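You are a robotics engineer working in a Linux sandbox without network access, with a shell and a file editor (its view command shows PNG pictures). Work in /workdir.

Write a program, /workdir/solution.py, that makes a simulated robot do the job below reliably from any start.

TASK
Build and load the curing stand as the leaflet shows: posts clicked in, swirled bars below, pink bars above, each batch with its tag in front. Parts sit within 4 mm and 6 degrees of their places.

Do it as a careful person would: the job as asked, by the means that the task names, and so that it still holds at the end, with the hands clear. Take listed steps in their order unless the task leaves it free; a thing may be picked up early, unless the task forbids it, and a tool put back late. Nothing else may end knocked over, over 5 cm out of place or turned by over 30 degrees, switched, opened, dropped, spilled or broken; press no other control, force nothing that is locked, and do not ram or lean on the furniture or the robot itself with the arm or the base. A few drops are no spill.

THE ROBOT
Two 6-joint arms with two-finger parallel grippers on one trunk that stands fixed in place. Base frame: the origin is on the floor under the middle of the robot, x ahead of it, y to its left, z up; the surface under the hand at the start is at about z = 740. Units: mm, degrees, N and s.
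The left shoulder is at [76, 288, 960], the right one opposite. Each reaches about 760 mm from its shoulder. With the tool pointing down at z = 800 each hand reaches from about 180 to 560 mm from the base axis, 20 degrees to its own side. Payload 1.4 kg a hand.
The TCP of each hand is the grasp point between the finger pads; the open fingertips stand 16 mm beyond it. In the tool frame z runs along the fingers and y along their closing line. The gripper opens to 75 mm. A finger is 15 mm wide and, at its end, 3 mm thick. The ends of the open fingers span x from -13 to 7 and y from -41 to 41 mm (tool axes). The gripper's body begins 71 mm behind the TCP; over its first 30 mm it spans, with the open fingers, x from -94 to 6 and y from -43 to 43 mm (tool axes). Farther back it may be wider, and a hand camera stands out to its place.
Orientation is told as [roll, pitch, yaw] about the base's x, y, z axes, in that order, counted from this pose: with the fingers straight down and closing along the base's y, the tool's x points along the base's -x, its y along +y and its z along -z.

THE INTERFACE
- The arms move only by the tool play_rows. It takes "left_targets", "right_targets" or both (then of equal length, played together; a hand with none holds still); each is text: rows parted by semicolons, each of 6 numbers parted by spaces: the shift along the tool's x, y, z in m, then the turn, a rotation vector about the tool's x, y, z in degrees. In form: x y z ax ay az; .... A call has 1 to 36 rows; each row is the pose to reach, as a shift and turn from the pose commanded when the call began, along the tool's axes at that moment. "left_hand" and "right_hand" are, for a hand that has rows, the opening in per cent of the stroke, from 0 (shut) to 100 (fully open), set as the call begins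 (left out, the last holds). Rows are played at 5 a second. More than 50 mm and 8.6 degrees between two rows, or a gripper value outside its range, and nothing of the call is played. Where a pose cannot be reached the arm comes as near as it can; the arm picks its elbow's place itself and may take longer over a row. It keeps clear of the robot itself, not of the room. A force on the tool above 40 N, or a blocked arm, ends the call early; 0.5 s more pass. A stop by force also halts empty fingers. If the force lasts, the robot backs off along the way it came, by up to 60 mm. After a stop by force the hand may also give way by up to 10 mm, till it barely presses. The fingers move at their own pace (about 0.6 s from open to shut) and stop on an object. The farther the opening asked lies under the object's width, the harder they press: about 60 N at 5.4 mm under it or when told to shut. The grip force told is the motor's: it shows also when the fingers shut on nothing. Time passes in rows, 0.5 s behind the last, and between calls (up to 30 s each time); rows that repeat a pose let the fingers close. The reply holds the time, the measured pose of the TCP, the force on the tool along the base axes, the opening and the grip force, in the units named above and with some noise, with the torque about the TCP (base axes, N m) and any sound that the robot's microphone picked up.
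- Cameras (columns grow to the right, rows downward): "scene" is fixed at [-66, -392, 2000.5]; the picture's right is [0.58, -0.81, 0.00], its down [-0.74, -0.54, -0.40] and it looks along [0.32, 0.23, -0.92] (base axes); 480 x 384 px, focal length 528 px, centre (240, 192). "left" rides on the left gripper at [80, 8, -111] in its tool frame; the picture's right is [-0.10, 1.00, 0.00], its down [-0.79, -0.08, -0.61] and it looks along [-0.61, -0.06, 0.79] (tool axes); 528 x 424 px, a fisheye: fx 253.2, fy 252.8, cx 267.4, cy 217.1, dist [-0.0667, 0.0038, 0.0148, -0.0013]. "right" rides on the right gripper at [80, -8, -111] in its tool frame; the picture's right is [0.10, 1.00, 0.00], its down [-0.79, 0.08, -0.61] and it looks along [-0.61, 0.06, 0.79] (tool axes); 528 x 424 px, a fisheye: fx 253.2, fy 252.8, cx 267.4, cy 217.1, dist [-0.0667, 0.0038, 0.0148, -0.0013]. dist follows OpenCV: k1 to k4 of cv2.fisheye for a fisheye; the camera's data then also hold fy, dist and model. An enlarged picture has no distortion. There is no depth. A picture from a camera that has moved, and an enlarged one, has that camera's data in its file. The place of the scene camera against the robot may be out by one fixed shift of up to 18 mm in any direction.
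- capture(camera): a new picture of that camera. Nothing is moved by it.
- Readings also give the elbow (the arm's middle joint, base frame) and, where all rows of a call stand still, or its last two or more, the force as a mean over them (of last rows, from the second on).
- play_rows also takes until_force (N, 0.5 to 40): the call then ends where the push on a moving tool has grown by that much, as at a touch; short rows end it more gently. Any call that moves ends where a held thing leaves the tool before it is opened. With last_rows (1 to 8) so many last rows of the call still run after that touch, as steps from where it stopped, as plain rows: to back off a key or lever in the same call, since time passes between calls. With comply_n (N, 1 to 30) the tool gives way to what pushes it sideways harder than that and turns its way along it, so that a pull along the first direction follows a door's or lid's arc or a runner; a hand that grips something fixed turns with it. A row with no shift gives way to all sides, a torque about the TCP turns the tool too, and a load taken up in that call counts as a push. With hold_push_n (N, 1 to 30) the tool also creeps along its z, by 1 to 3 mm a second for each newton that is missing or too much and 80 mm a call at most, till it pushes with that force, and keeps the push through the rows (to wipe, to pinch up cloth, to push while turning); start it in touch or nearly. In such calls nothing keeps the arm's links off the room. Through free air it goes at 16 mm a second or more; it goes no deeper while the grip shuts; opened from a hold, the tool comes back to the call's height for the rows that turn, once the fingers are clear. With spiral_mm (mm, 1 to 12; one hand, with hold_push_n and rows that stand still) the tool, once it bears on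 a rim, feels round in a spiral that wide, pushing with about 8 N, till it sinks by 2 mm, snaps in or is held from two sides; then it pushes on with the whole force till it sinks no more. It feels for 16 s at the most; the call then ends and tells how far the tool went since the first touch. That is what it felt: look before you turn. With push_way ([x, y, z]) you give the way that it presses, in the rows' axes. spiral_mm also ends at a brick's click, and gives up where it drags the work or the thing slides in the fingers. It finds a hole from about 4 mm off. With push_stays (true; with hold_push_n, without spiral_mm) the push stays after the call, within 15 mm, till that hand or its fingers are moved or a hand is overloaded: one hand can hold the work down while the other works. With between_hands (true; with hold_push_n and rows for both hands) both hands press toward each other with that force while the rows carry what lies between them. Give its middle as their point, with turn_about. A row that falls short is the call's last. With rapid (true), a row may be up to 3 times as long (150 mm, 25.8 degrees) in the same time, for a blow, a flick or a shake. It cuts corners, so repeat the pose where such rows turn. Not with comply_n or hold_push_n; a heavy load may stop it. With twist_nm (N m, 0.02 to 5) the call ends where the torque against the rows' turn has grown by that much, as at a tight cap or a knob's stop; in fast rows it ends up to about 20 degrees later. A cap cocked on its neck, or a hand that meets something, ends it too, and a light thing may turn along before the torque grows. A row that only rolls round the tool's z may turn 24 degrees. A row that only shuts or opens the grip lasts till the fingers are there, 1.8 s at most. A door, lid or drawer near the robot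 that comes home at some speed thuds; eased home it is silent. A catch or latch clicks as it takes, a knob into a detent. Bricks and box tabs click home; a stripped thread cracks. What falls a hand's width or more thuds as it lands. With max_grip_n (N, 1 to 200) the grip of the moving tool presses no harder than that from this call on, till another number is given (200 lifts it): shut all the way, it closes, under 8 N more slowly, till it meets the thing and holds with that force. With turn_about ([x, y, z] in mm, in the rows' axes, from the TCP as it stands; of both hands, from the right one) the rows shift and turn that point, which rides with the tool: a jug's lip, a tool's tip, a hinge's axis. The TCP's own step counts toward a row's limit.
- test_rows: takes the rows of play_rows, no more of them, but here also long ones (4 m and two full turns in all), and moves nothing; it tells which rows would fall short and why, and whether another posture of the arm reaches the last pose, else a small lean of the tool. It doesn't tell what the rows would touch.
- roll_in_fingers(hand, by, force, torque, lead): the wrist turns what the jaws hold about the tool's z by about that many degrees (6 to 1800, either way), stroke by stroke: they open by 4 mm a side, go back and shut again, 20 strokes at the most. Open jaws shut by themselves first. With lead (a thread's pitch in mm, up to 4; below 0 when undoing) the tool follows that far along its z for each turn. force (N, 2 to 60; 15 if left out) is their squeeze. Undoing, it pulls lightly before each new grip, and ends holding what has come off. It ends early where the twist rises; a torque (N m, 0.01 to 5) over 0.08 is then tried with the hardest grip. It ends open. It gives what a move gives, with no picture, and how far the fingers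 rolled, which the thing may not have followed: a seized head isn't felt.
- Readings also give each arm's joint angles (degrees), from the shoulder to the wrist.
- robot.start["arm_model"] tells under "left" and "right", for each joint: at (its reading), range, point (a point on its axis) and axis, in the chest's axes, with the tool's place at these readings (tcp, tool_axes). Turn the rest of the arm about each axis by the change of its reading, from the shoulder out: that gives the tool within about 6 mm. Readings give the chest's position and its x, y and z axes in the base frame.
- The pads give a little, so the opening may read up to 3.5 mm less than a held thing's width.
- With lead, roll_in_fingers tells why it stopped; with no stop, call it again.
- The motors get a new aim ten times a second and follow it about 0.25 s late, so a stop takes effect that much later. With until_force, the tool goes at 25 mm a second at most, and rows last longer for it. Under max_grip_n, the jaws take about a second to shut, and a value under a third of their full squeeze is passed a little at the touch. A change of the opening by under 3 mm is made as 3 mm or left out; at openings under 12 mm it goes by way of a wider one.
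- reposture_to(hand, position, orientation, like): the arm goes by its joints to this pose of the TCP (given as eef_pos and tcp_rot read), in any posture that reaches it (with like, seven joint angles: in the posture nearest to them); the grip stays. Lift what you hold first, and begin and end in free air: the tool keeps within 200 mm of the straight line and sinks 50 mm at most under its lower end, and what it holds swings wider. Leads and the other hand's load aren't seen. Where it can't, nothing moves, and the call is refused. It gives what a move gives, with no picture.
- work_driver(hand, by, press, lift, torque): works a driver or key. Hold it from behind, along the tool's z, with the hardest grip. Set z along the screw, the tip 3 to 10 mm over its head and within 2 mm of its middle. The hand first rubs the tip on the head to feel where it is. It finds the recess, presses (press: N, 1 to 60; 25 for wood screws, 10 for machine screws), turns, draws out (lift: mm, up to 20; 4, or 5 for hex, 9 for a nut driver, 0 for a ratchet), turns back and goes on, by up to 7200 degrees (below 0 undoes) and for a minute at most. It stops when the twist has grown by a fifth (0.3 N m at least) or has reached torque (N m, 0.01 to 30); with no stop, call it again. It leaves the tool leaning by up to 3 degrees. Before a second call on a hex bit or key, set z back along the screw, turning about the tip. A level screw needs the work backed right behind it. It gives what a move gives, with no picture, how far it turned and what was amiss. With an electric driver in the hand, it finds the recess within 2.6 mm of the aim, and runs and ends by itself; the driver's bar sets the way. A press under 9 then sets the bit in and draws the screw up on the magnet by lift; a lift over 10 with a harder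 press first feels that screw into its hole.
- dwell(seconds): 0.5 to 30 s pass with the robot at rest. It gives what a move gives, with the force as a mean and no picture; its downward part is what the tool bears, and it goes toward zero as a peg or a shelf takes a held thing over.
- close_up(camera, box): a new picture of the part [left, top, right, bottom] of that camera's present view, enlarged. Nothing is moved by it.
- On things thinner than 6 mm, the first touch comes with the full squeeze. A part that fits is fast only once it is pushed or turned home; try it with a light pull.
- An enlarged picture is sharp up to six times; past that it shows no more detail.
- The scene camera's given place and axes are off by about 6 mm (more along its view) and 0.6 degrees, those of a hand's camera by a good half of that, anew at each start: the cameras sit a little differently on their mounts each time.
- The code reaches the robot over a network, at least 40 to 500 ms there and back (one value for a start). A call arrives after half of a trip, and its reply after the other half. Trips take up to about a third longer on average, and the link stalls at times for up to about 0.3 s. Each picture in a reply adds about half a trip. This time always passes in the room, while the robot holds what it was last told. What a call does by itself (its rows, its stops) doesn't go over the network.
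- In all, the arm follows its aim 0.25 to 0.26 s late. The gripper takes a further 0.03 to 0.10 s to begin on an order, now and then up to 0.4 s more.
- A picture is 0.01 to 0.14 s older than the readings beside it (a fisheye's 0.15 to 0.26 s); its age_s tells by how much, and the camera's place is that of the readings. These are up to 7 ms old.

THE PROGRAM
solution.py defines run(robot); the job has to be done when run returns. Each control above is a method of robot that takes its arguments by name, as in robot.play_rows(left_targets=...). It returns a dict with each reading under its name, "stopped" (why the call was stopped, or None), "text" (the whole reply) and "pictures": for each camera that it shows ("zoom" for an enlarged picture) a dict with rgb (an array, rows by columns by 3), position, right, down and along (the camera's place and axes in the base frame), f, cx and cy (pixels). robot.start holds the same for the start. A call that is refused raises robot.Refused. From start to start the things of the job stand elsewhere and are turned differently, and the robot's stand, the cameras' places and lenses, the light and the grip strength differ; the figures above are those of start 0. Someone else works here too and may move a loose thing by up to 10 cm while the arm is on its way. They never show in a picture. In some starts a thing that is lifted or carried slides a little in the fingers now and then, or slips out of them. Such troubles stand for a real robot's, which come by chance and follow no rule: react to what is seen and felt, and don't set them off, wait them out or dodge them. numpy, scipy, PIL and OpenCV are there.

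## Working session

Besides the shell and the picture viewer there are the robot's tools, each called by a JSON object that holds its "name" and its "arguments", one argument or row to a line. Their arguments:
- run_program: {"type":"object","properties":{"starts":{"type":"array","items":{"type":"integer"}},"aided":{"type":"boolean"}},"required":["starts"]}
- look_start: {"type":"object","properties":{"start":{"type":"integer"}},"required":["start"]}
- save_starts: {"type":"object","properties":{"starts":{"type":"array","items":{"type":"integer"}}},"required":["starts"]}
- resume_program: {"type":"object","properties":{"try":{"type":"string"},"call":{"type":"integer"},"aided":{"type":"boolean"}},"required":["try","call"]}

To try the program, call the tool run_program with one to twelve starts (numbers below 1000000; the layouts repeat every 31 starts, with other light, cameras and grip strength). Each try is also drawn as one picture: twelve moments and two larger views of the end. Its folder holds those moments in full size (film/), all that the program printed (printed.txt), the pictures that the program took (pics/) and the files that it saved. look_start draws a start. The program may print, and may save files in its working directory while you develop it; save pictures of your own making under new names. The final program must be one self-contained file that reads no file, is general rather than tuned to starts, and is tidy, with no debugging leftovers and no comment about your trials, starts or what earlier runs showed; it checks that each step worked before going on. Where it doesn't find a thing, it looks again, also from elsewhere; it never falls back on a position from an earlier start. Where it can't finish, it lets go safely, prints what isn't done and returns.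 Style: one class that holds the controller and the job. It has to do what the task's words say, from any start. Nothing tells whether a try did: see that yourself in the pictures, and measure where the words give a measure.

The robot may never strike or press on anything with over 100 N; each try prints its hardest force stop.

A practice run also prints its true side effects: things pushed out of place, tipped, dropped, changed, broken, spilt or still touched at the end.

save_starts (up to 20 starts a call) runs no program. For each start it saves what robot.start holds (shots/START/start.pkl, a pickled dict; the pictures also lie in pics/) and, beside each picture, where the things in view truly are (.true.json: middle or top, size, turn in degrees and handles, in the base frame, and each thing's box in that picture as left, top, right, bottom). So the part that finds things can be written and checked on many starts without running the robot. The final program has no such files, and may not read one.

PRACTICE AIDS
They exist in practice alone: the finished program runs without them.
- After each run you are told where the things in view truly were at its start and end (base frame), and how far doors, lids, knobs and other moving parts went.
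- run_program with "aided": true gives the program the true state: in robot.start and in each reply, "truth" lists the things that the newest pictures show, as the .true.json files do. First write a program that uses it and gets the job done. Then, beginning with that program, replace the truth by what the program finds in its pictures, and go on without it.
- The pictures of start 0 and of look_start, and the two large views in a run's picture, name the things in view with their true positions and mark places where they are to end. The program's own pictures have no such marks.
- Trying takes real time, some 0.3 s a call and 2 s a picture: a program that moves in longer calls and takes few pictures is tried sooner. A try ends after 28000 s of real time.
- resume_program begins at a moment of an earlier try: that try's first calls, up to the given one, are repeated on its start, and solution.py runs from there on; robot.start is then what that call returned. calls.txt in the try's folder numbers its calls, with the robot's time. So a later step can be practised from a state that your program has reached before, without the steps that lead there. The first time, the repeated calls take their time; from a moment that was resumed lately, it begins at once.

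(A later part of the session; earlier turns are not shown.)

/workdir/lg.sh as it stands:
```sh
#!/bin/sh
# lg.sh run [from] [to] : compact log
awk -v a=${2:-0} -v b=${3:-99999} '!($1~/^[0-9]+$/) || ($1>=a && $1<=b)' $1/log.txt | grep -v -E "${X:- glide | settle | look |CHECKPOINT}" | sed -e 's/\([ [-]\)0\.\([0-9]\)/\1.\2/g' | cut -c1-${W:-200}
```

```bash
cd /workdir && cat parts/b_models.py
```

```text
# ---------------------------------------------------------------- shapes of the parts

# Colour weights under which an outline is a step down from inside to outside; ANY takes every step.
WOOD, DARK_WOOD, PINK = (1.2, 0.3, -1.0), (1.0, -0.9, -0.6), (1.0, -2.0, 1.0)
BRIGHT, DARK, ANY = (0.4, 0.4, 0.2), (-0.4, -0.4, -0.2), (0.0, 0.0, 0.0)

# A shelf's origin is under the middle of its frame; y runs along it and the tag holder is at -x.
SHELF_TOP, POCKET_FLOOR = 17.0, 8.0
POCKETS = 48.0 * (np.arange(6) - 2.5)
HOLES = [(44.0 * i, 156.0 * j) for i in (1, -1) for j in (1, -1)]
SLOT_X, SLOT_FLOOR = -65.5, 5.0
# Bars, tags and the rack have their origin in the middle; half sizes:
BAR, TAG, RACK = np.array([41.5, 14.0, 30.0]), np.array([1.5, 25.0, 18.0]), np.array([20.0, 170.0, 9.0])
RACK_POSTS, RACK_TAGS = (-75.0, -25.0, 25.0, 75.0), (-135.0, 135.0)
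# A post's origin is the middle of its lower shoulder.
POST_RADIUS, POST_BODY, PEG_RADIUS, PEG_UP, PEG_DOWN = 8.0, 86.0, 4.0, 22.0, 14.0


def inside(points, T, boxes, grow=0.0):
    """Which points lie in one of the boxes of a body at T."""
    local = apply(inv(T), points)[:, None]
    return ((local > boxes[:, 0] - grow) & (local < boxes[:, 1] + grow)).all(2).any(1)


def solids(bodies):
    """The boxes of bodies, each given as (pose, boxes), by their middles, axes and half sizes."""
    rows = [(apply(T, (low + high) / 2), T[:3, :3], (high - low) / 2) for T, boxes in bodies for low, high in boxes]
    return tuple(map(np.array, zip(*rows)))


def gap(points, obstacles, enough=20.0):
    """How far the points stay from the solids; below zero inside one."""
    middles, axes, halves = obstacles
    span = np.einsum('nij,nj->ni', np.abs(axes), halves) + enough
    near = ((middles + span > points.min(0)) & (middles - span < points.max(0))).all(1)
    if not near.any():
        return enough
    points = points[points[:, 2] < (middles + span)[near, 2].max()]
    beyond = np.abs((points - middles[near, None]) @ axes[near]) - halves[near, None]
    return np.maximum(np.maximum(beyond[..., 0], beyond[..., 1]), beyond[..., 2]).min(initial=enough)


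def lattice(low, high, step):
    axes = [np.linspace(a, b, int(np.ceil((b - a) / step)) + 1) for a, b in zip(low, high)]
    return np.stack(np.meshgrid(*axes, indexing='ij'), -1).reshape(-1, 3)


def skin(low, high, step):
    points = lattice(low, high, step)
    return points[(np.isclose(points, low) | np.isclose(points, high)).any(1)]


def line(a, b, outward, colour, step=4.0):
    """Outline samples, a row each: point, tangent, outward direction, colour weights."""
    a, b = np.array(a, float), np.array(b, float)
    n = max(1, round(np.linalg.norm(b - a) / step))
    points = a + ((np.arange(n) + 0.5) / n)[:, None] * (b - a)
    return np.c_[points, np.tile(np.r_[unit(b - a), outward, colour], (n, 1))]


def arc(centre, radius, angles, sense, colour):
    out = np.c_[np.cos(np.radians(angles)), np.sin(np.radians(angles)), 0 * angles]
    return np.c_[centre + radius * out, np.cross([0, 0, 1], out), sense * out, np.tile(colour, (len(out), 1))]


def shelf_outline(green):
    top, rows = SHELF_TOP, []
    for s in (-1, 1):
        rows += [line((57, 2 * s, top), (57, 168 * s, top), (1, 0, 0), WOOD),
                 line((-57, 36 * s, top), (-57, 168 * s, top), (-1, 0, 0), WOOD),
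                 line((-72, 33 * s, top), (-59, 33 * s, top), (0, s, 0), WOOD),
                 line((-74, 0, top), (-74, 31 * s, top), (-1, 0, 0), WOOD),
                 line((SLOT_X + 2.15 * s, -24, top), (SLOT_X + 2.15 * s, 24, top), (-s, 0, 0), WOOD)]
        for a, b in ((-54, -34), (34, 54)) if green else ((-54, 54),):
            rows.append(line((a, 170 * s, top), (b, 170 * s, top), (0, s, 0), WOOD))
        if not green:
            rows.append(line((-41, 136 * s, top), (41, 136 * s, top), (0, -s, 0), WOOD))
        for y in POCKETS:
            rows.append(line((44 * s, y - 13, top), (44 * s, y + 13, top), (-s, 0, 0), WOOD))
            rows += [line((23 * s + 6 * t, y - 10, 8), (23 * s + 6 * t, y + 10, 8), (t, 0, 0), WOOD) for t in (-1, 1)]
        for k, (a, b) in product(range(-2, 3), ((-41, -33), (-12, 12), (33, 41))):
            rows.append(line((a, 48 * k + 8 * s, 16.7), (b, 48 * k + 8 * s, 16.7), (0, s, 0), WOOD))
    rows += [arc((x, y, top), 4.8 if green else 4.3, np.arange(0.0, 360, 36), -1, WOOD) for x, y in HOLES]
    return np.vstack(rows)


def box_outline(half, eye, colour, crease, step=3.0):
    """The edges of a box that show from eye; a crease steps down from the upper face to the side."""
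    rows = []
    for along, si, sj in product(range(3), (-1, 1), (-1, 1)):
        i, j = [k for k in range(3) if k != along]
        ni, nj, t = si * np.eye(3)[i], sj * np.eye(3)[j], np.eye(3)[along]
        middle = (ni + nj) * (half - 0.15)
        facing = unit(eye - middle) @ np.c_[ni, nj]
        spacing = step / max(np.linalg.norm(np.cross(t, unit(eye - middle))), 0.15)
        ends = middle - t * max(half[along] - 2, 0.5), middle + t * max(half[along] - 2, 0.5)
        if facing.min() < 0 < facing.max():
            rows.append(line(*ends, ni + nj, colour, spacing))
        elif facing.min() > 0.1 and crease is not None and j == 2:
            rows.append(line(*ends, ni - nj, crease, spacing))
    return np.vstack(rows)


def post_outline(eye):
    toward = np.degrees(np.arctan2(eye[1], eye[0]))
    rows = [arc((0, 0, 0), POST_RADIUS, toward + np.arange(-60.0, 61, 12), 1, ANY)]
    for s, (radius, a, b) in product((-1, 1), ((POST_RADIUS, 2, POST_BODY - 2), (PEG_RADIUS, -PEG_DOWN + 4, -2),
                                               (PEG_RADIUS, POST_BODY + 6, POST_BODY + PEG_UP - 4))):
        out = rz(toward + s * np.degrees(np.arccos(min(1.0, radius / np.hypot(*eye[:2])))))[:, 0]
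        rows.append(line(radius * out + [0, 0, a], radius * out + [0, 0, b], out, ANY, 2.5))
    return np.vstack(rows)


def finger_outline(opening):
    rows, y = [], opening / 2
    for s in (-1, 1):
        rows += [line((6.0, s * (y + 2.45), 12), (6.3, s * (y + 6.5), -12), (0, s, 0), DARK, 1.5),
                 line((7.0, s * (y + 9.5), -22), (7.0, s * (y + 17.9), -42), (0, s, 0), DARK, 2),
                 line((-14.6, s * y, 6), (-30.4, s * y, -18), (0, -s, 0), DARK, 1.5),
                 line((4.4, s * (y + 0.7), 16), (4.4, s * (y + 2.0), 16), (0, 0, 1), DARK, 0.25)]
    return np.vstack(rows)


def hand_boxes(opening):
    """The gripper and its camera as boxes (low corner, high corner) in the tool frame."""
    steps = ((16, 0, -16, 4.5), (0, -16, -28, 7), (-16, -38, -45, 16), (-38, -50, -65, 22), (-50, -70, -94, 22))
    boxes = [((back, min(s * opening / 2, s * (opening / 2 + thick)), rear),
              (7, max(s * opening / 2, s * (opening / 2 + thick)), front))
             for front, rear, back, thick in steps for s in (-1, 1)]
    return np.array(boxes + [((-94, -45, -220), (7, 45, -60))], float)


@lru_cache(maxsize=64)
def hand_points(opening):
    """Points on the skin of the gripper, its camera and the wrist, in the tool frame."""
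    points = [skin((-94, -45, -100), (7, 45, -66), 15), skin((-80, -36, -230), (-8, 36, -110), 40),
              skin((66, -24, -130), (98, 24, -101), 13), skin((10, -15, -140), (60, 15, -110), 15)]
    for z, s in product((16, 8, 0, -10, -20, -30, -40, -50, -58), (-1, 1)):
        back = np.interp(-z, (-16, 38, 53, 58), (-9, -45, -70, -94))
        thick = np.interp(-z, (-16, 14, 50), (2.5, 6.8, 24.5))
        points += [lattice((back, s * y, z), (4.5 if z > 12 else 7, s * y, z), 10) for y in (opening / 2, opening / 2 + thick)]
    return np.vstack(points)


PAD = np.array([-5.0, 0.0, 6.0])        # the middle of the finger pads in the tool frame
# The trunk and the shoulders, which the arms keep out of by their readings.
ROBOT = solids([(np.eye(4), np.array([((-300, -440, 0), (165, 440, 857)), ((-50, 230, 856), (126, 370, 1060)),
                                      ((-50, -370, 856), (126, -230, 1060))], float))])
SHELF_BOXES = np.array(
    [((50.5 * s - 6.5, -136, 0), (50.5 * s + 6.5, 136, 17)) for s in (-1, 1)]
    + [((-57, 153 * s - 17, 0), (57, 153 * s + 17, 17)) for s in (-1, 1)]
    + [((23 * s - 6, -136, 0), (23 * s + 6, 136, 8)) for s in (-1, 1)]
    + [((-44, 48 * k - 8, 8), (44, 48 * k + 8, 16.7)) for k in range(-2, 3)] + [((-74, -33, 0), (-57, 33, 17))], float)
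SHELF_OUTLINE = {'bottom shelf': shelf_outline(False), 'green shelf': shelf_outline(True)}
BOXES = {'bottom shelf': SHELF_BOXES, 'green shelf': SHELF_BOXES, 'rack': np.array([(-RACK, RACK)]),
         'swirled bar': np.array([(-BAR, BAR)]), 'pink bar': np.array([(-BAR, BAR)]),
         'swirl tag': np.array([(-TAG, TAG)]), 'rose tag': np.array([(-TAG, TAG)]),
         'post': np.array([((-7, -7, 0), (7, 7, POST_BODY)), ((-3, -3, POST_BODY), (3, 3, POST_BODY + PEG_UP))], float)}


def outline(kind, eye):
    """The outline samples of a part as seen from eye, both in the part's own frame."""
    if kind in SHELF_OUTLINE:
        return SHELF_OUTLINE[kind]
    if kind == 'post':
        return post_outline(eye)
    return box_outline(BOXES[kind][0, 1], eye, *{
        'rack': (DARK_WOOD, None, 4.0), 'pink bar': (PINK, BRIGHT), 'swirled bar': (ANY, ANY),
        'rose tag': (PINK, None, 2.0), 'swirl tag': (ANY, None, 2.0)}[kind])


def crosses(points, eye, boxes, grow, start=0.0):
    """Which sight lines from the points to the eye run through a box, from start mm along them on."""
    way = eye - points
    length = np.linalg.norm(way, axis=1)
    way = way / length[:, None]
    way[np.abs(way) < 1e-9] = 1e-9
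    hit = np.zeros(len(points), bool)
    for low, high in boxes:
        a, b = (low - grow - points) / way, (high + grow - points) / way
        enter, leave = np.minimum(a, b).max(1), np.maximum(a, b).min(1)
        hit |= (enter < leave) & (leave > start) & (enter < length)
    return hit


# ---------------------------------------------------------------- pictures

def project(lens, X):
    """Pixels of points given in the camera's frame."""
    x, y, z = X[..., 0], X[..., 1], X[..., 2]
    if lens.get('model') == 'fisheye':
        radius = np.hypot(x, y) + 1e-9
        angle = np.arctan2(radius, z)
        scale = angle * np.polyval(np.r_[lens['dist'][::-1], 1.0], angle ** 2) / radius
    else:
        scale = 1 / np.maximum(z, 1e-3)
    return np.stack([lens['cx'] + lens['f'] * x * scale, lens['cy'] + lens.get('fy', lens['f']) * y * scale], -1) - 0.5


def sample(image, pixels):
    pixels = np.clip(pixels, -1, 2000).astype(np.float32)
    return cv2.remap(image, pixels[..., 0], pixels[..., 1], cv2.INTER_LINEAR, borderMode=cv2.BORDER_REPLICATE)


def pixels_of(view, points):
    return project(view.lens, apply(inv(view.tool @ view.mount), points))


def in_picture(view, points):
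    X = apply(inv(view.tool @ view.mount), points)
    uv = project(view.lens, X)
    height, width = view.image.shape[:2]
    return (uv > 3).all(1) & (uv < [width - 4, height - 4]).all(1) & (unit(X)[:, 2] > np.cos(np.radians(61)))


def edge_steps(view, rows, reach):
    """Scans across each outline sample (base frame), reach pixels either way at every half pixel.

    Returns the colour steps met, and how each sample's place on its scan changes with its place in space."""
    X = rows[:, :3]
    uv = pixels_of(view, X)
    slope = np.stack([pixels_of(view, X + d) - uv for d in 0.01 * np.eye(3)], 1) / 0.01
    tangent = unit(np.einsum('nk,nkp->np', rows[:, 3:6], slope))
    normal = np.c_[-tangent[:, 1], tangent[:, 0]]
    normal *= np.where(np.einsum('nk,nkp,np->n', rows[:, 6:9], slope, normal) < 0, -1, 1)[:, None]
    across = uv[:, None] + np.arange(-reach - 1, reach + 1.01, 0.5)[None, :, None] * normal[:, None]
    profile = sum(sample(view.image, across + k * tangent[:, None]) for k in (-1, 0, 1)) / 3
    drop, colour = profile[:, :-2] - profile[:, 2:], rows[:, 9:12]
    any_step = np.sqrt((drop ** 2).mean(2) + 1.5 * (drop[..., 0] - drop[..., 2]) ** 2)
    steps = np.where(colour.any(1)[:, None], np.einsum('nsc,nc->ns', drop, colour), any_step)
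    return steps, np.einsum('nkp,np->nk', slope, normal)


def peaks(steps):
    inner = steps[:, 1:-1]
    return np.where((inner >= steps[:, :-2]) & (inner >= steps[:, 2:]), np.maximum(inner, 0), 0)


def nearest_edges(steps):
    """How many pixels each sample lies outside its edge, and a weight for that finding."""
    peak, n = peaks(steps), np.arange(len(steps))
    reach = (peak.shape[1] - 1) / 4
    s = np.linspace(-reach, reach, peak.shape[1])
    best = np.argmax(np.sqrt(peak) * np.exp(-0.4 * (s / reach) ** 2), 1)
    before, here, after = (steps[n, best + k] for k in range(3))
    error = -s[best] - 0.5 * np.clip(0.5 * (before - after) / np.minimum(before - 2 * here + after, -1e-6), -1, 1)
    return error, np.clip((peak[n, best] - 3) / 6, 0, 1) / (1 + (3 * error / reach) ** 2)


def consensus(steps, J, cov):
    """The change, of those that cov allows, which lays most samples on edges; J gives pixels per change."""
    steps, J = steps[::len(J) // 300 + 1], J[::len(J) // 300 + 1]
    peak = peaks(steps)
    peak = np.pad(peak / (peak + 10), ((0, 0), (8, 8))).astype(np.float32)
    chance, root, n = np.random.default_rng(0), np.linalg.cholesky(cov), np.arange(len(J))
    best = np.zeros((1, len(cov)))
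    for scale, blur, count in ((1.5, 5, 1500), (0.5, 4, 60), (0.25, 3, 40), (0.1, 2, 30), (0.04, 1.5, 20)):
        s = np.arange(-12, 13)
        merit = np.max([np.roll(peak, k, 1) * w for k, w in zip(s, np.exp(-0.5 * (s / blur) ** 2))], 0)
        trials = np.r_[best, best.repeat(count, 0) + scale * chance.standard_normal((count * len(best), len(cov)))]
        place = np.clip(np.round(2 * trials @ (J @ root).T).astype(int) + peak.shape[1] // 2, 0, peak.shape[1] - 1)
        score = merit[n, place].mean(1) - 0.002 * (trials ** 2).sum(1)
        best = trials[np.argsort(-score)[:16]]
    return root @ best[0]


def improvement(steps, J, prior, so_far):
    """One robust Gauss-Newton step, and the covariance that it leaves."""
    error, weight = nearest_edges(steps)
    cov = np.linalg.inv(prior + J.T @ (J * weight[:, None]))
    return -cov @ (prior @ so_far + J.T @ (weight * error)), cov


def borne_out(steps):
    """How well each sample has an edge within about a pixel, from 0 to 1."""
    peak = peaks(steps)
    s = (np.arange(peak.shape[1]) - peak.shape[1] // 2) / 2
    return (np.clip((peak - 3) / 6, 0, 1) * np.clip(2 - np.abs(s), 0, 1)).max(1)


def lever(points, origin, gradient):
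    """The gradient with respect to a step (shift and turn) of the body that carries the points."""
    return np.c_[gradient, np.radians(np.cross(points - origin, gradient))]


def placed(T, rows):
    R = T[:3, :3].T
    return np.c_[apply(T, rows[:, :3]), rows[:, 3:6] @ R, rows[:, 6:9] @ R, rows[:, 9:]]


def balanced(rgb):
    """The picture scaled so that the grey of table and floor reads 128."""
    image = cv2.GaussianBlur(rgb.astype(np.float32), (0, 0), 0.6)
    dots = image[::4, ::4].reshape(-1, 3)
    dots = dots[(dots.mean(1) > 75) & (dots.max(1) < 250)]
    grey = np.median(dots, 0)
    for _ in range(3):
        tint = np.ptp(np.log(np.maximum(dots, 1) / grey), axis=1)
        grey = np.median(dots[tint < np.median(tint)], 0)
    return image * (128 / grey).astype(np.float32)


def unlike_table(colours):
    """From 0 for the table's plain grey to 1 for what is coloured, dark or white."""
    light = colours.mean(-1)
    return np.clip(np.max([np.ptp(colours, axis=-1) / (0.12 * light.clip(20)) - 0.5, (85 - light) / 20, (light - 185) / 20], 0), 0, 1)


def soap_kind(colours):
    """Which soap has a top face of these colours, if any."""
    if len(colours) < 20:
        return None
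    if (colours @ PINK > 0.15 * colours.mean(1)).mean() > 0.7:
        return 'pink bar'
    if (colours @ [1, 0, -1] > 20).mean() > 0.35 and colours.mean(1).std() > 18:
        return 'swirled bar'
    return None
```

```bash
cd /workdir && X='CHECKPOINT' W=170 ./lg.sh runs/022_start0 0 9999 | tail -n +45 | head -150
```

```text
28 76 follow swirled bar 7 [.44 .10 .11 .22 .20 -.25] .86
28 76 follow swirled bar 8 [.32 .05 -.07 .16 .06 .10] .92
29 81 settle right [-.49 .39 -.61 -.02 -.12 .12]
30 83 glide right [.36 1.58 3.5 .12 -.16 .02]
30 83 at grasp [.44 1.66 3.5 .13 -.16 .02]
31 86 closed 27.80 29.60
32 87 glide right [-.28 -3.5 -9.7 -.95 .21 .12]
33 96 glide right [-.70 -.80 -1.13 .01 .10 -.26]
34 96 look right [403.5 -244.6 820.5] jump [.16 2.38 1.38 .25 -.18 .05] b1.00 g1.00 r0.98
34 96 grip swirled bar [-1.65 .05 -4.5 .37 -.59 -.02] .97
34 96 miss [1.95 2.19 12.7 -.15 -.66 -.12]
35 101 settle right [-3.9 -.18 -4.6 -.15 .97 .07]
36 101 look right [398.4 -247.3 802.6] jump [.61 -.29 -.89 -.10 -.14 -.04] b1.00 g1.00 r0.99
36 101 grip swirled bar [.08 -.06 -1.05 .10 -.46 -.07] .93
36 101 miss [-3.7 -.51 -4.3 -.36 .37 .10]
37 106 settle right [2.54 -.27 -.49 -.05 -.42 .09]
38 106 look right [404.4 -247.3 806.3] jump [-.05 -.12 .03 -.04 -.03 .04] b1.00 g1.00 r0.98
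38 106 grip swirled bar [.25 -.05 .08 .10 .33 -.03] .94
38 106 miss [2.33 -.46 -.60 -.16 -.12 .18]
39 111 settle right [-1.38 -.57 -.89 -.06 .18 -.14]
40 111 look right [401.3 -247.2 805.9] jump [.54 .20 -.21 -.00 -.05 -.06] b1.00 g1.00 r0.95
40 111 grip swirled bar [.38 -.06 -1.64 .01 -.40 -.05] .93
40 111 miss [-1.19 -.37 .56 -.10 -.27 -.14]
41 116 settle right [.59 -.39 1.60 .01 -.16 -.03]
42 116 look right [402.8 -247.5 807.0] jump [-.32 -.21 .13 .02 .01 .00] b1.00 g1.00 r0.98
42 116 grip swirled bar [-.14 -.01 .77 .06 .21 .00] .94
42 116 miss [.37 -.61 .94 -.01 .07 -.03]
43 122 down [3.2 .77 3.4 .17 -.92 .07] [.40 .00 1.30] 0
45 125 glide right [-.00 .33 1.73 -.09 -.05 .10]
46 125 look right [404.8 -246.7 840.6] jump [-.24 -.57 -.49 .01 .02 -.13] b1.00 g1.00 r0.99
46 125 result swirled bar [2.79 -.04 -1.13 -.33 -.38 -.19] .98
46 125 plan swirled bar 8 right turn 180 0 tilt 10.00 lean 0 at [.00 .00 13.0] open 44 spare 5
47 132 glide right [1.43 1.45 6.1 .44 -.26 -.06]
48 132 look right [279.9 118.9 835.9] jump [1.18 -3.7 -.23 -.24 -.05 -.23] b1.00 g1.00
48 132 follow swirled bar 8 [-.63 .35 -.33 .25 -.00 .01] .97
48 132 follow swirled bar 9 [.37 2.03 -.75 .19 -.05 .09] .95
49 137 settle right [1.66 -1.74 .65 -.26 -.13 -.19]
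50 139 glide right [1.36 3.4 6.1 .61 -.35 -.06]
50 139 at grasp [1.47 3.4 5.9 .60 -.37 -.05]
51 142 closed 27.70 30.10
52 144 glide right [-.85 -2.58 -7.0 -.50 .17 -.02]
54 153 glide right [-1.36 .95 -1.07 .29 -.03 -.06]
55 153 look right [403.3 -194.6 821.9] jump [-1.47 3.7 1.04 .24 .15 .29] b1.00 g1.00 r0.90
55 153 grip swirled bar [-.43 .03 -.77 -.14 -.59 .11] .93
55 153 miss [-2.43 5.2 8.8 .65 -.49 .15]
56 158 settle right [-1.31 2.79 -2.28 .17 .44 .26]
57 158 look right [404.6 -197.4 810.4] jump [-.08 -.63 -.56 -.04 .00 -.11] b1.00 g1.00 r0.92
57 158 grip swirled bar [.99 -.04 -1.16 -.04 .49 .08] .97
57 158 miss [-2.72 2.14 -1.82 .22 .92 .06]
58 163 settle right [-.83 .46 -1.22 .12 .23 .07]
59 163 look right [405.8 -198.7 811.2] jump [-.36 .28 .19 -.05 .06 .06] b0.99 g1.00 r0.93
59 163 grip swirled bar [-.79 .00 .87 -.04 -.41 .04] .97
59 163 miss [-.36 .80 -1.71 .09 -.13 .09]
60 169 down [2.66 .48 3.7 .28 -.83 -.18] [-.30 .10 1.10] 0
62 172 glide right [1.39 .19 2.86 .21 -.55 -.06]
63 172 look right [409.5 -198.7 848.4] jump [-.37 .01 -.74 -.05 .05 .05] b0.99 g1.00 r0.97
63 172 result swirled bar [2.45 .93 -.57 -.05 -.28 -.10] .95
63 172 plan swirled bar 9 right turn 180 0 tilt 20.00 lean 0 at [.00 .00 13.0] open 44 spare 5
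64 180 glide right [3.1 -.60 7.1 .21 -.93 -.31]
65 180 look right [346.7 126.8 834.7] jump [1.92 -3.5 -.45 -.12 -.17 -.24] b1.00 g1.00
65 180 follow swirled bar 9 [-1.18 1.09 -.96 -.18 .10 -.39] .97
65 180 follow swirled bar 11 [.06 1.85 -1.53 -.19 .10 -.61] .92
66 185 settle right [4.0 -1.34 3.2 .04 -.70 -.34]
67 187 glide right [1.15 2.66 5.8 .42 -.29 -.13]
67 187 at grasp [1.26 2.70 5.7 .41 -.31 -.13]
68 190 closed 27.70 29.30
69 191 glide right [.08 -4.5 -7.9 -1.09 .59 -.25]
71 201 glide right [-3.0 1.04 -2.20 .19 .47 .08]
72 201 look right [402.3 -146.9 819.7] jump [-1.50 3.7 1.16 .01 .03 .38] b0.98 g1.00 r0.97
72 201 grip swirled bar [-.83 -.03 -2.26 -.04 -2.88 .02] .92
72 201 miss [-4.7 5.1 9.4 .09 -2.39 .44]
73 206 settle right [-2.99 .86 -2.85 -.05 .55 .23]
74 206 look right [405.5 -151.8 807.4] jump [.54 -.77 -.26 .07 .04 -.22] b0.98 g1.00 r1.00
74 206 grip swirled bar [-.18 -.02 .25 -.10 -.09 .04] .91
74 206 miss [-2.38 .00 -3.2 .13 .50 -.01]
75 211 settle right [.48 .22 .24 .03 .00 .09]
76 211 look right [407.9 -151.6 810.7] jump [-.29 -.06 -.11 .05 .04 -.03] b0.98 g1.00 r1.00
76 211 grip swirled bar [.15 -.00 -.22 -.01 .08 -.01] .92
76 211 miss [-.04 .23 .29 .08 .12 .07]
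77 217 down [-.71 -1.13 -.58 -.03 .12 -.25] [-.20 .00 -.40] 0
79 220 glide right [2.04 .32 1.93 .21 -.33 .07]
80 220 look right [409.7 -151.7 841.4] jump [-.39 -.12 -.53 -.04 .05 -.03] b0.98 g1.00 r0.98
80 220 result swirled bar [-1.61 -.65 -1.55 .25 -1.71 .11] .92
80 220 plan swirled bar 11 left turn 0 0 tilt 20.00 lean 0 at [.00 .00 13.0] open 44 spare 5
81 226 glide right [1.50 .37 2.84 -.09 -.83 -.13]
83 235 glide left [-2.01 -.23 -.08 .18 .49 -.11]
84 235 look left [405.8 132.0 829.0] jump [2.54 .55 1.71 -.22 -.61 -.06] b1.00 g0.98
84 235 follow swirled bar 11 [-.06 -3.9 -.33 -.04 .02 .45] .86
84 235 follow swirled bar 12 [.04 -1.07 -1.70 .02 -.01 .47] .90
85 240 settle left [-.08 .10 -.29 .08 .07 -.10]
86 242 glide left [-.98 -.64 .87 .10 .20 -.14]
86 242 at grasp [-1.00 -.64 .85 .11 .20 -.14]
87 245 closed 27.70 28.70
88 247 glide left [-2.32 1.47 -4.2 .32 .55 .13]
89 254 glide left [-2.60 2.11 -2.14 .47 .89 -.01]
90 254 look left [403.3 -103.2 811.7] jump [-2.18 -.58 -1.76 -.23 -.11 -.28] b0.99 g1.00 r1.00
90 254 grip swirled bar [.85 -.24 -1.28 -.00 -.66 -.17] .95
90 254 miss [-6.5 2.18 4.8 .17 .11 -.10]
91 260 settle left [-2.05 1.41 -4.3 .44 .70 .15]
92 260 look left [405.6 -105.3 802.0] jump [-2.20 -1.46 -.37 .02 -.11 -.20] b0.99 g1.00 r1.00
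92 260 grip swirled bar [-.59 -.04 -.33 .08 1.60 .13] .92
92 260 miss [-4.2 .41 -4.4 .54 2.18 -.20]
93 265 settle left [-3.4 .66 -3.8 .17 1.14 -.18]
94 265 look left [407.0 -104.9 802.2] jump [1.14 -.03 -.10 -.01 .01 .08] b0.99 g1.00 r1.00
94 265 grip swirled bar [.08 -.03 -.14 .12 .19 -.03] .90
94 265 miss [-2.61 .85 -4.0 .09 1.34 -.11]
95 270 settle left [.85 1.62 -2.71 .19 -.17 .21]
96 270 look left [410.4 -104.1 803.5] jump [.29 -.03 .15 .02 .02 -.01] b0.99 g1.00 r1.00
96 270 grip swirled bar [.83 -.04 .17 -.05 -1.37 .07] .93
96 270 miss [.55 1.66 -3.1 .20 -1.52 .15]
97 275 settle left [.82 -1.61 7.2 -.25 -.78 -.09]
98 275 look left [410.0 -107.6 814.3] jump [-1.07 -.24 .21 -.08 -.05 -.06] b0.99 g1.00 r1.00
98 275 grip swirled bar [.18 .02 -.24 -.09 .04 .14] .90
98 275 miss [-.51 -1.74 7.9 -.22 -.79 -.23]
99 280 settle left [1.61 -1.82 2.40 -.53 -.46 -.06]
100 280 look left [412.4 -108.2 808.9] jump [.09 -.38 -.09 .02 -.04 -.02] b0.99 r1.00
100 280 grip swirled bar [-.16 -.02 .30 .00 .04 .10] .87
100 280 miss [2.06 -2.50 2.25 -.49 -.45 -.18]
101 286 down [-1.58 1.62 .08 .27 .29 -.16] [-1.20 .80 .40] 0
103 289 glide left [-.21 1.02 -12.4 .58 .51 -.02]
104 289 look left [409.5 -104.7 824.0] jump [-.41 .16 -.49 .00 .04 .03] b0.98 g1.00 r0.98
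104 289 result swirled bar [-.50 1.56 1.45 -.70 -3.7 .37] .88
104 289 plan swirled bar 12 left turn 0 0 tilt 10.00 lean 0 at [.00 .00 13.0] open 44 spare 5
105 297 glide left [-.05 -.78 2.75 -.02 -.20 .16]
106 297 look left [465.0 139.3 833.1] jump [2.37 -1.03 1.95 .13 -.07 .10] b1.00 g0.95
106 297 follow swirled bar 12 [.16 .12 .14 .03 -.04 -.45] .98
106 297 follow swirled bar 10 [.11 -.68 -1.26 .06 -.08 -.59] .90
107 302 settle left [1.24 -.50 .67 .01 -.13 .17]
108 304 glide left [.26 -.88 1.80 -.08 -.08 .07]
108 304 at grasp [.21 -.91 1.83 -.09 -.07 .07]
109 307 closed 27.70 29.30
110 309 glide left [-1.72 1.55 -5.4 .26 .37 -.01]
111 316 glide left [-2.56 2.80 -1.28 .52 .10 -.18]
112 316 look left [410.7 -54.3 815.6] jump [.44 1.34 -.90 -.24 -.12 .06] b0.96 g1.00 r1.00
112 316 grip swirled bar [-.94 -.23 -.85 .01 -.41 -.12] .89
112 316 miss [-1.36 4.1 6.8 .23 -.45 .05]
113 322 settle left [-.91 2.68 -2.81 .31 .17 .03]
114 322 look left [410.6 -55.4 805.6] jump [-.79 .12 -.42 .13 .02 -.00] b0.96 g1.00 r1.00
114 322 grip swirled bar [-.04 .09 -1.65 .18 -.97 -.13] .85
114 322 miss [-2.00 3.2 -1.67 .18 -.78 .14]
115 327 settle left [1.34 -2.22 2.08 -.27 -.44 .05]
116 327 look left [413.9 -61.3 809.4] jump [-.17 -.49 -.11 -.04 -.02 -.02] b0.97 g1.00 r1.00
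116 327 grip swirled bar [.09 -.04 1.31 -.18 .75 .19] .89
116 327 miss [1.34 -2.94 .78 -.07 .30 -.14]
117 332 settle left [-.81 .87 -7.0 .33 .46 .02]
118 332 look left [411.5 -57.7 801.7] jump [-.18 -.19 .33 .09 .04 -.20] b0.96 g1.00 r1.00
118 332 grip swirled bar [-.50 -.15 .24 -.05 -.37 -.02] .88
118 332 miss [-.28 .60 -7.1 .47 .12 -.21]
119 337 down [-1.47 1.57 2.04 .36 .13 -.19] [-2.10 1.60 -.80] 0
121 341 glide left [-1.65 1.32 -6.7 .62 .61 -.03]
```

```bash
cd /workdir && ls runs/ && ls *.py && ls runs/022_start0 | head -30 && head -c 1500 runs/022_start0/calls.txt
```

```text
002_start9
003_start0
004_start2
004_start3
004_start7
005_start2
005_start3
006_start0
007_start0
008_start0
009_start0
010_start0
010_start1
010_start2
010_start3
010_start4
010_start5
010_start6
010_start7
010_start8
010_start9
011_start0
012_start0
013_start0
014_start0
015_start0
016_start0
017_start0
018_start0
019_start0
020_start0
021_start0
022_start0
core.py
ctl0.py
dev.py
dry.py
kin.py
lib0.py
mont.py
off.py
solution.py
t1.py
t2.py
t3.py
t4.py
t5.py
t6.py
v1.py
v10.py
v11.py
v2.py
v3.py
v4.py
v5.py
v6.py
v7.py
v8.py
v9.py
vis0.py
w1.py
w2.py
w3.py
calls.txt
ck0023_swirled_bar.pkl
ck0046_swirled_bar.pkl
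ck0063_swirled_bar.pkl
ck0080_swirled_bar.pkl
ck0104_swirled_bar.pkl
ck0122_swirled_bar.pkl
ck0158_end.pkl
film
film.png
log.txt
o0002.jpg
o0004.jpg
o0006.jpg
o0008.jpg
o0010.jpg
o0012.jpg
o0015.jpg
o0017.jpg
o0019.jpg
o0021.jpg
o0023.jpg
o0026.jpg
o0028.jpg
o0034.jpg
o0036.jpg
o0038.jpg
o0040.jpg
o0042.jpg
o0046.jpg
1 4.3 s play_rows
2 7.8 s play_rows
3 11.6 s play_rows
4 11.7 s capture
5 17.3 s play_rows
6 17.5 s capture
7 24.0 s play_rows
8 24.2 s capture
9 26.5 s play_rows
10 26.6 s capture
11 29.8 s play_rows
12 30.2 s capture
13 39.2 s play_rows
14 42.8 s play_rows
15 42.9 s capture
16 47.4 s play_rows
17 47.6 s capture
18 53.1 s play_rows
19 53.3 s capture
20 57.0 s play_rows
21 57.2 s capture
22 60.3 s play_rows
23 60.5 s capture
24 65.9 s play_rows
25 72.6 s play_rows
26 72.8 s capture
27 75.6 s play_rows
28 75.8 s capture
29 80.7 s play_rows
30 82.8 s play_rows
31 85.5 s play_rows
32 87.3 s play_rows
33 95.5 s play_rows
34 95.7 s capture
35 100.6 s play_rows
36 100.8 s capture
37 105.7 s play_rows
38 105.9 s capture
39 110.8 s play_rows
40 111.0 s capture
41 116.0 s play_rows
42 116.1 s capture
43 121.5 s play_rows
44 122.8 s play_rows
45 125.0 s play_rows
46 125.2 s capture
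47 132.2 s play_rows
48 132.3 s capture
49 137.2 s play_rows
50 139.4 s play_rows
51 141.9 s play_rows
52 143.6 s play_rows
53 151.8 s play_rows
54 152.9 s play_rows
55 153.1 s capture
56 158.0 s play_rows
57 158.2 s capture
58 163.1 s play_rows
59 163.3 s capture
60 168.6 s play_rows
61 169.9 s play_rows
62 172.2 s play_rows
63 172.4 s capture
64 179.7 s play_rows
65 179.9 s capture
66 184.8 s play_rows
67 186.9 s play_rows
68 189.6 s play_rows
69 191.4 s play_rows
70 199.4 s play_rows
71 200.9 s play_rows
72 201.1 s capture
73 206.2 s play_rows
74 206.4 s capture
75 211.4 s play_rows
76 211.6 s capture
77 
```

```bash
cd /workdir && for f in t3.py t5.py t6.py; do echo "--- $f"; head -c 2600 $f; done; cat ctl0.py | head -50; ls -la runs/00[3-9]* | grep -E "pkl|npy|txt|:$" | head -60
```

```text
--- t3.py
import pickle
from vis0 import *
from scipy.optimize import least_squares
np.set_printoptions(precision=2,suppress=True,linewidth=200)
D0=dict(W=56.5,Wi=43.5,Li=136,dv=8,pitch=48,zd=16.5,sx=22,sw=6,zs=7,hx=74.5,hy=33,zh=17,lx=65.5,lw=2.2,ly=26,ox=44,oy=156.5,r=4.3,H=17,L=170)
def shelf(D,top=False,step=4):
    g=type('G',(),D); S=[]
    def seg(a,b,out,n,w=1):
        a,b=np.array(a,float),np.array(b,float); t=(np.arange(n)+.5)/n
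        S.append(np.c_[a+t[:,None]*(b-a),np.tile(out,(n,1)),np.tile((b-a)/np.linalg.norm(b-a),(n,1)),np.full(n,w)])
    for s in (-1,1):
        seg((g.W,s*2,g.H),(g.W,s*168,g.H),(1,0,0),40)
        seg((-g.W,s*36,g.H),(-g.W,s*168,g.H),(-1,0,0),32)
        if not top: seg((-54,s*g.L,g.H),(54,s*g.L,g.H),(0,s,0),27)
        if not top: seg((-41,s*g.Li,g.H),(41,s*g.Li,g.H),(0,-s,0),20)
        seg((-g.hx+2,s*g.hy,g.zh),(-59,s*g.hy,g.zh),(0,s,0),4)
        seg((-g.lx+s*g.lw,-24,g.zh),(-g.lx+s*g.lw,24,g.zh),(-s,0,0),12)
        seg((-g.lx-1,s*g.ly,g.zh),(-g.lx+1,s*g.ly,g.zh),(0,-s,0),2)
        for k in range(6):
            y=(k-2.5)*g.pitch
            seg((s*g.Wi,y-13,g.H),(s*g.Wi,y+13,g.H),(-s,0,0),6)
            for t in (-1,1): seg((s*g.sx+t*g.sw,y-10,g.zs),(s*g.sx+t*g.sw,y+10,g.zs),(t,0,0),4)
        for k in range(-2,3):
            for a,b in ((-41,-33),(-12,12),(33,41)): seg((a,k*g.pitch+s*g.dv,g.zd),(b,k*g.pitch+s*g.dv,g.zd),(0,s,0),(b-a)//4)
        for t in (-1,1):
            a=np.arange(10)*np.pi/5; n=np.c_[np.cos(a),np.sin(a),0*a]
            S.append(np.c_[[t*g.ox,s*g.oy,g.H]+g.r*n,-n,-n[:,1],n[:,0],0*a,1+0*a])
    seg((-g.hx,-31,g.zh),(-g.hx,31,g.zh),(-1,0,0),15)
    return np.vstack(S)
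BOX=[((s*50-6.5,-136,0),(s*50+6.5,136,17)) for s in(-1,1)]+[((-56.5,s*153-17,0),(56.5,s*153+17,17)) for s in(-1,1)]+[((-43.5,k*48-8,7),(43.5,k*48+8,16)) for k in range(-2,3)]
def measure(c,F,T,S,rad):
    X=app(T,S[:,:3]); u=proj(c,X); t=proj(c,X+S[:,6:9]@T[:3,:3].T*.1)-u; o=proj(c,X+S[:,3:6]@T[:3,:3].T*.1)-u
    t/=np.linalg.norm(t,axis=1)[:,None]+1e-12; n=np.c_[-t[:,1],t[:,0]]; n*=np.sign((n*o).sum(1))[:,None]
    s=np.arange(-rad-1,rad+1.01,.5)
    pr=sum(sample(F,(u+k*t)[:,None]+s[None,:,None]*n[:,None]) for k in(-1,0,1))/3
    g=pr[:,:-2]-pr[:,2:]; s=s[1:-1]
    i=np.argmax((g*np.exp(-.5*(s/rad)**2))[:,1:-1],1)+1; r=np.arange(len(i)); a,b,d=g[r,i-1],g[r,i],g[r,i+1]
    off=s[i]+.5*np.clip(.5*(a-d)/np.minimum(a-2*b+d,-1e-6),-1,1)
    H,W=F.shape; good=(b>6)&(u>3).all(1)&(u<[W-4,H-4]).all(1)&(X[:,2]>10)
    return u+n*off[:,None],n,good
def feat(c):
    I=cv2.GaussianBlur(c['rgb'].astype(np.float32),(0,0),.6); return 1.2*I[...,0]+--- t5.py
from t3 import *
log=pickle.load(open('log6.pkl','rb'))
def jac(h,q):
    T=fk(h,q); J=np.zeros((6,6))
    for j in range(6):
        T2=fk(h,q+1e-3*np.eye(6)[j]); J[:3,j]=(T2[:3,3]-T[:3,3])/1000; J[3:,j]=Rot.from_matrix(T2[:3,:3]@T[:3,:3].T).as_rotvec()
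    return J/np.radians(1e-3)
for h in SIDE:
    E=[e for e in log if e['h']==h]
    e=np.array([ik(h,pose(x['cmd'][1],x['cmd'][0]))-ik(h,x['read']) for x in E])
    tau=np.array([-jac(h,ik(h,x['read'])).T@np.r_[x[h+'_wrist_force'],x[h+'_wrist_torque']] for x in E])
    for j in range(6):
        p=np.polyfit(np.radians(e[:,j]),tau[:,j],1); print(h,j,p,np.std(np.polyval(p,np.radians(e[:,j]))-tau[:,j]).round(3),e[:,j].min().round(2),e[:,j].max().round(2))
# rack frame views
B=pose(rz(-2),(408,-118,740))@pose(p=(9,0,0))
E=[e for e in log if e['tag']=='big']
RK=pose(rz(-4),(529,-103,740))
def rect(c,Tc,origin,ax,ay,xs,ys,s=5):
    X,Y=np.meshgrid(np.arange(xs[0],xs[1],np.sign(xs[1]-xs[0])/s),np.arange(ys[0],ys[1],np.sign(ys[1]-ys[0])/s))
    P=np.array(origin)+X[...,None]*np.array(ax)+Y[...,None]*np.array(ay)
    im=sample(c['rgb'][:,:,::-1],proj(c,app(Tc,P))).copy()
    for v in range(min(xs),max(xs),10):
        x=int(abs(v-xs[0])*s); cv2.line(im,(x,0),(x,im.shape[0]),(255,120,0) if v%50==0 else (200,200,150),1); cv2.putText(im,str(v),(x+2,12),0,.4,(0,255,255))
    for v in range(min(ys),max(ys),10):
        x=int(abs(v-ys[0])*s); cv2.line(im,(0,x),(im.shape[1],x),(255,120,0) if v%50==0 else (200,200,150),1); cv2.putText(im,str(v),(2,x-2),0,.4,(0,255,255))
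    return im
e=E[9]; T=e['T']@inv(B)@RK
a=rect(e['pic'],T,(0,0,16),(0,1,0),(1,0,0),(180,-180),(30,-30))
e=E[3]; T=e['T']@inv(B)@RK
b=rect(e['pic'],T,(0,0,0),(0,1,0),(0,0,1),(180,-180),(140,-10))
cv2.imwrite('v/a.png',np.vstack([a,b]))
--- t6.py
from t3 import *
log=pickle.load(open('log6.pkl','rb'))
def jac(h,q):
    T=fk(h,q); J=np.zeros((6,6))
    for j in range(6):
        T2=fk(h,q+1e-3*np.eye(6)[j]); J[:3,j]=(T2[:3,3]-T[:3,3])/1000; J[3:,j]=Rot.from_matrix(T2[:3,:3]@T[:3,:3].T).as_rotvec()
    return J/np.radians(1e-3)
E=[e for e in log if e['h']=='right']; h='right'
e=np.radians([ik(h,pose(x['cmd'][1],x['cmd'][0]))-ik(h,x['read']) for x in E]); Js=[jac(h,ik(h,x['read'])) for x in E]
F=np.array([np.r_[x[h+'_wrist_force'],x[h+'_wrist_torque']] for x in E])
for name,M in [('pinv',lambda J:np.linalg.pinv(J[:3].T)),('full',lambda J:np.linalg.inv(J.T)[:3])]+[('damp%g'%l,(lambda J,l=l:(np.linalg.inv(J@J.T+l*np.eye(6))@J)[:3])) for l in (1e-3,1e-2,3e-2)]+[('w%g'%l,(lambda J,l=l:(np.linalg.inv(J@J.T+np.diag([0,0,0,l,l,l]))@J)[:3])) for l in (.1,1,10)]:
    A=np.vstack([np.c_[-M(J)*x,np.eye(3)] for J,x in zip(Js,e)]); k=np.linalg.lstsq(A,F[:,:3].ravel(),rcond=None)[0]
    print(name,k,(A@k-F[:,:3].ravel()).reshape(-1,3).std(0))
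X=np.c_[e[11:],np.ones(len(e)-11)]; k=np.linalg.lstsq(X,F[11:],rcond=None)[0]; print(k.T,(X@k-F[11:]).std(0)); print(Js[20].T@k.T[:,:6])
import numpy as np, time, pickle
from kin import *
from vis0 import *
np.set_printoptions(precision=2,suppress=True,linewidth=200)
def jac(h,q):
    T=fk(h,q); J=np.zeros((6,6))
    for j in range(6):
        T2=fk(h,q+1e-3*np.eye(6)[j]); J[:3,j]=(T2[:3,3]-T[:3,3])/1000; J[3:,j]=Rot.from_matrix(T2[:3,:3]@T[:3,:3].T).as_rotvec()
    return J/np.radians(1e-3)
LOG=open('log.txt','w')
def P(*a): print(*a,file=LOG,flush=True)
class C:
    def __init__(s,robot):
        s.r=robot; s.last=robot.start
        s.cmd={h:s.read(h) for h in SIDE}; s.mid={h:np.zeros(6) for h in SIDE}
        s.band={h:np.array([.33,1.2,.95,.75,.6,.55]) for h in SIDE}; s.hist=[]
    def read(s,h): return pose(Rot.from_euler('xyz',s.last[h+'_tcp_rot'],degrees=True).as_matrix()@DOWN,s.last[h+'_eef_pos'])
    def q(s,h): return ik(h,s.read(h))
    def play(s,h,poses,grip=None,**kw):
        rows=[untwist(inv(s.cmd[h])@T)*[1e-3,1e-3,1e-3,1,1,1] for T in poses]
        a={h+'_targets':';'.join(' '.join('%.5f'%v for v in r) for r in rows)}
        if grip is not None: a[h+'_hand']=grip
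        s.last=s.r.play_rows(**a,**kw); s.cmd[h]=poses[-1]
        if s.last['stopped']: P('STOP',s.last['stopped']); s.cmd[h]=s.read(h)
    def go(s,h,T,step=30,hold=1,lead=True,**kw):
        T0=s.read(h); q0=s.q(h); d=untwist(inv(T0)@T)
        n=int(np.ceil(1.5*max(np.linalg.norm(d[:3])/step,np.linalg.norm(d[3:])/6)))+1
        u=np.arange(1,n+1)/n; u=u*u*(3-2*u)
        Q=[ik(h,T0@twist(d*k)) for k in u]
        e=ik(h,s.cmd[h])-q0-s.mid[h]; ref=q0.copy(); sg=np.zeros(6); out=[]
        for q in Q:
            mv=np.abs(q-ref)>.04; sg[mv]=np.sign(q-ref)[mv]; ref[mv]=q[mv]
            w=np.where(sg!=0,sg*s.band[h],np.clip(e,-.6*s.band[h],.6*s.band[h]))
            out.append(fk(h,q+(w+s.mid[h])*lead))
        s.play(h,out+out[-1:]*hold,**kw)
        q=s.q(h); s.hist.append(dict(h=h,q0=q0,qd=Q[-1],q=q,qc=ik(h,s.cmd[h]),sg=sg,F=np.r_[s.last[h+'_wrist_force'],s.last[h+'_wrist_torque']],t=s.last['t']))
        R=s.read(h)
        P('go',T[:3,3],'err',R[:3,3]-T[:3,3],'dq',Q[-1]-q0,'qerr',q-Q[-1],'e',ik(h,s.cmd[h])-q,s.last[h+'_wrist_force'])
def tp(p,yaw=0,tilt=0): return pose(rz(yaw)@ry(-tilt)@DOWN,p)
runs/003_start0:
-rw-r--r--  1 agent agent     574 Jan  1  1970 calls.txt
-rw-r--r--  1 agent agent    5257 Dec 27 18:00 printed.txt
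runs/004_start2:
-rw-r--r--  1 agent agent    364 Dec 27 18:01 printed.txt
runs/004_start3:
-rw-r--r--  1 agent agent    364 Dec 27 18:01 printed.txt
runs/004_start7:
-rw-r--r--  1 agent agent    364 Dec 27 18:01 printed.txt
runs/005_start2:
-rw-r--r--  1 agent agent    298 Jan  1  1970 calls.txt
-rw-r--r--  1 agent agent    250 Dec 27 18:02 printed.txt
runs/005_start3:
-rw-r--r--  1 agent agent    298 Jan  1  1970 calls.txt
-rw-r--r--  1 agent agent    248 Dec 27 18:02 printed.txt
runs/006_start0:
-rw-r--r--  1 agent agent     3016 Jan  1  1970 calls.txt
-rw-r--r--  1 agent agent 61003865 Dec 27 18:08 log.pkl
-rw-r--r--  1 agent agent     8673 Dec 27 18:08 printed.txt
runs/007_start0:
-rw-r--r--  1 agent agent    1176 Jan  1  1970 calls.txt
-rw-r--r--  1 agent agent   10824 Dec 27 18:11 log.txt
-rw-r--r--  1 agent agent     444 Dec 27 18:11 printed.txt
runs/008_start0:
-rw-r--r--  1 agent agent     189 Jan  1  1970 calls.txt
-rw-r--r--  1 agent agent     491 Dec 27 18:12 log.txt
-rw-r--r--  1 agent agent     746 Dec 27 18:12 printed.txt
runs/009_start0:
-rw-r--r--  1 agent agent    1707 Jan  1  1970 calls.txt
-rw-r--r--  1 agent agent    1708 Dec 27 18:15 log.txt
-rw-r--r--  1 agent agent       0 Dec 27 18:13 printed.txt
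```

```bash
cd /workdir && X='CHECKPOINT| look | grip ' W=170 ./lg.sh runs/022_start0 123 9999 | head -70
```

```text
123 349 glide left [-.17 -1.57 8.2 -.51 -.24 -.09]
124 349 follow swirled bar 10 [1.11 -.34 .18 .05 -.07 -.48] .97
125 354 settle left [2.39 -2.22 8.8 -.56 -.79 -.05]
126 357 glide left [-1.11 .08 2.68 -.07 .05 .02]
126 357 at grasp [-1.09 .11 2.71 -.07 .05 .02]
127 359 closed 27.70 29.60
128 361 glide left [-5.0 .11 -9.1 .40 1.33 -.19]
129 368 glide left [-3.1 2.43 -.57 .63 .64 -.25]
130 368 miss [-3.3 3.6 8.0 .38 .26 -.10]
131 374 settle left [-2.00 2.75 -3.0 .41 .58 -.11]
132 374 miss [-2.67 2.75 -1.65 .26 -.80 -.05]
133 379 settle left [-1.07 -.49 -1.91 .14 -.08 .01]
134 379 miss [-1.82 -.60 -1.17 .21 -.31 -.08]
135 384 settle left [-.15 -.21 1.31 -.05 -.08 .09]
136 384 miss [-.57 -.72 .35 .07 .53 .10]
137 389 settle left [-2.21 1.45 -3.0 .27 .71 .05]
138 389 miss [-1.72 1.19 -4.9 .27 1.01 .07]
139 394 settle left [.21 .12 -2.15 -.13 .24 -.04]
140 394 miss [-.41 .50 -1.16 -.09 .16 -.00]
141 400 down [1.37 -1.32 6.6 -.38 -.60 -.12] [.00 .30 -.40] 0
142 401 glide left [1.06 .82 -2.47 -.01 .15 .11]
143 403 glide left [-.45 -.08 -2.27 .18 .03 -.17]
144 403 miss [.66 .66 4.2 .25 .39 -.07]
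145 408 settle left [.18 1.40 -1.58 .39 -.00 -.06]
146 408 miss [-.15 1.40 -1.42 .36 .00 -.11]
147 414 settle left [.12 .30 .54 -.05 -.05 -.07]
148 414 miss [.22 .23 .48 .01 -.15 -.19]
149 419 down [2.07 -2.18 7.8 -.44 -.48 -.03] [-.80 .50 .10] 0
150 420 glide left [.04 -.53 -.20 -.09 -.03 .01]
151 422 glide left [-.40 .51 -.88 .11 .09 .01]
152 422 miss [-.66 -.07 6.9 -.00 .11 .03]
153 427 settle left [.62 -1.60 4.7 -.34 -.37 -.01]
154 427 miss [.89 -1.63 5.4 -.34 -.42 -.05]
155 432 settle left [.60 -.10 .39 .02 -.05 .08]
156 432 miss [.30 -.60 .31 .08 .09 -.00]
157 438 down [-2.71 .66 7.1 .04 .49 -.12] [5.0 -4.1 2.90] 0
158 439 glide left [-.23 .13 -5.5 .19 .18 .02]
Traceback (most recent call last):
  File "/workdir/dev.py", line 58, in guarded
    try: f()
         ~^^
  File "/workdir/core.py", line 1244, in work
    self.build()
    ~~~~~~~~~~^^
  File "/workdir/core.py", line 1231, in build
    self.fill('swirled bar', bottom, lambda: self.next_bar(bottom, 'swirled bar'))
    ~~~~~~~~~^^^^^^^^^^^^^^^^^^^^^^^^^^^^^^^^^^^^^^^^^^^^^^^^^^^^^^^^^^^^^^^^^^^^^
  File "/workdir/core.py", line 1223, in fill
    self.transfer(planner)
    ~~~~~~~~~~~~~^^^^^^^^^
  File "/workdir/core.py", line 1186, in transfer
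    self.put(plan.part, plan.base, plan.seat)
    ~~~~~~~~^^^^^^^^^^^^^^^^^^^^^^^^^^^^^^^^^
  File "/workdir/core.py", line 1147, in put
    raise Trouble('the %s does not go in' % part.kind)
core.Trouble: the swirled bar does not go in
```

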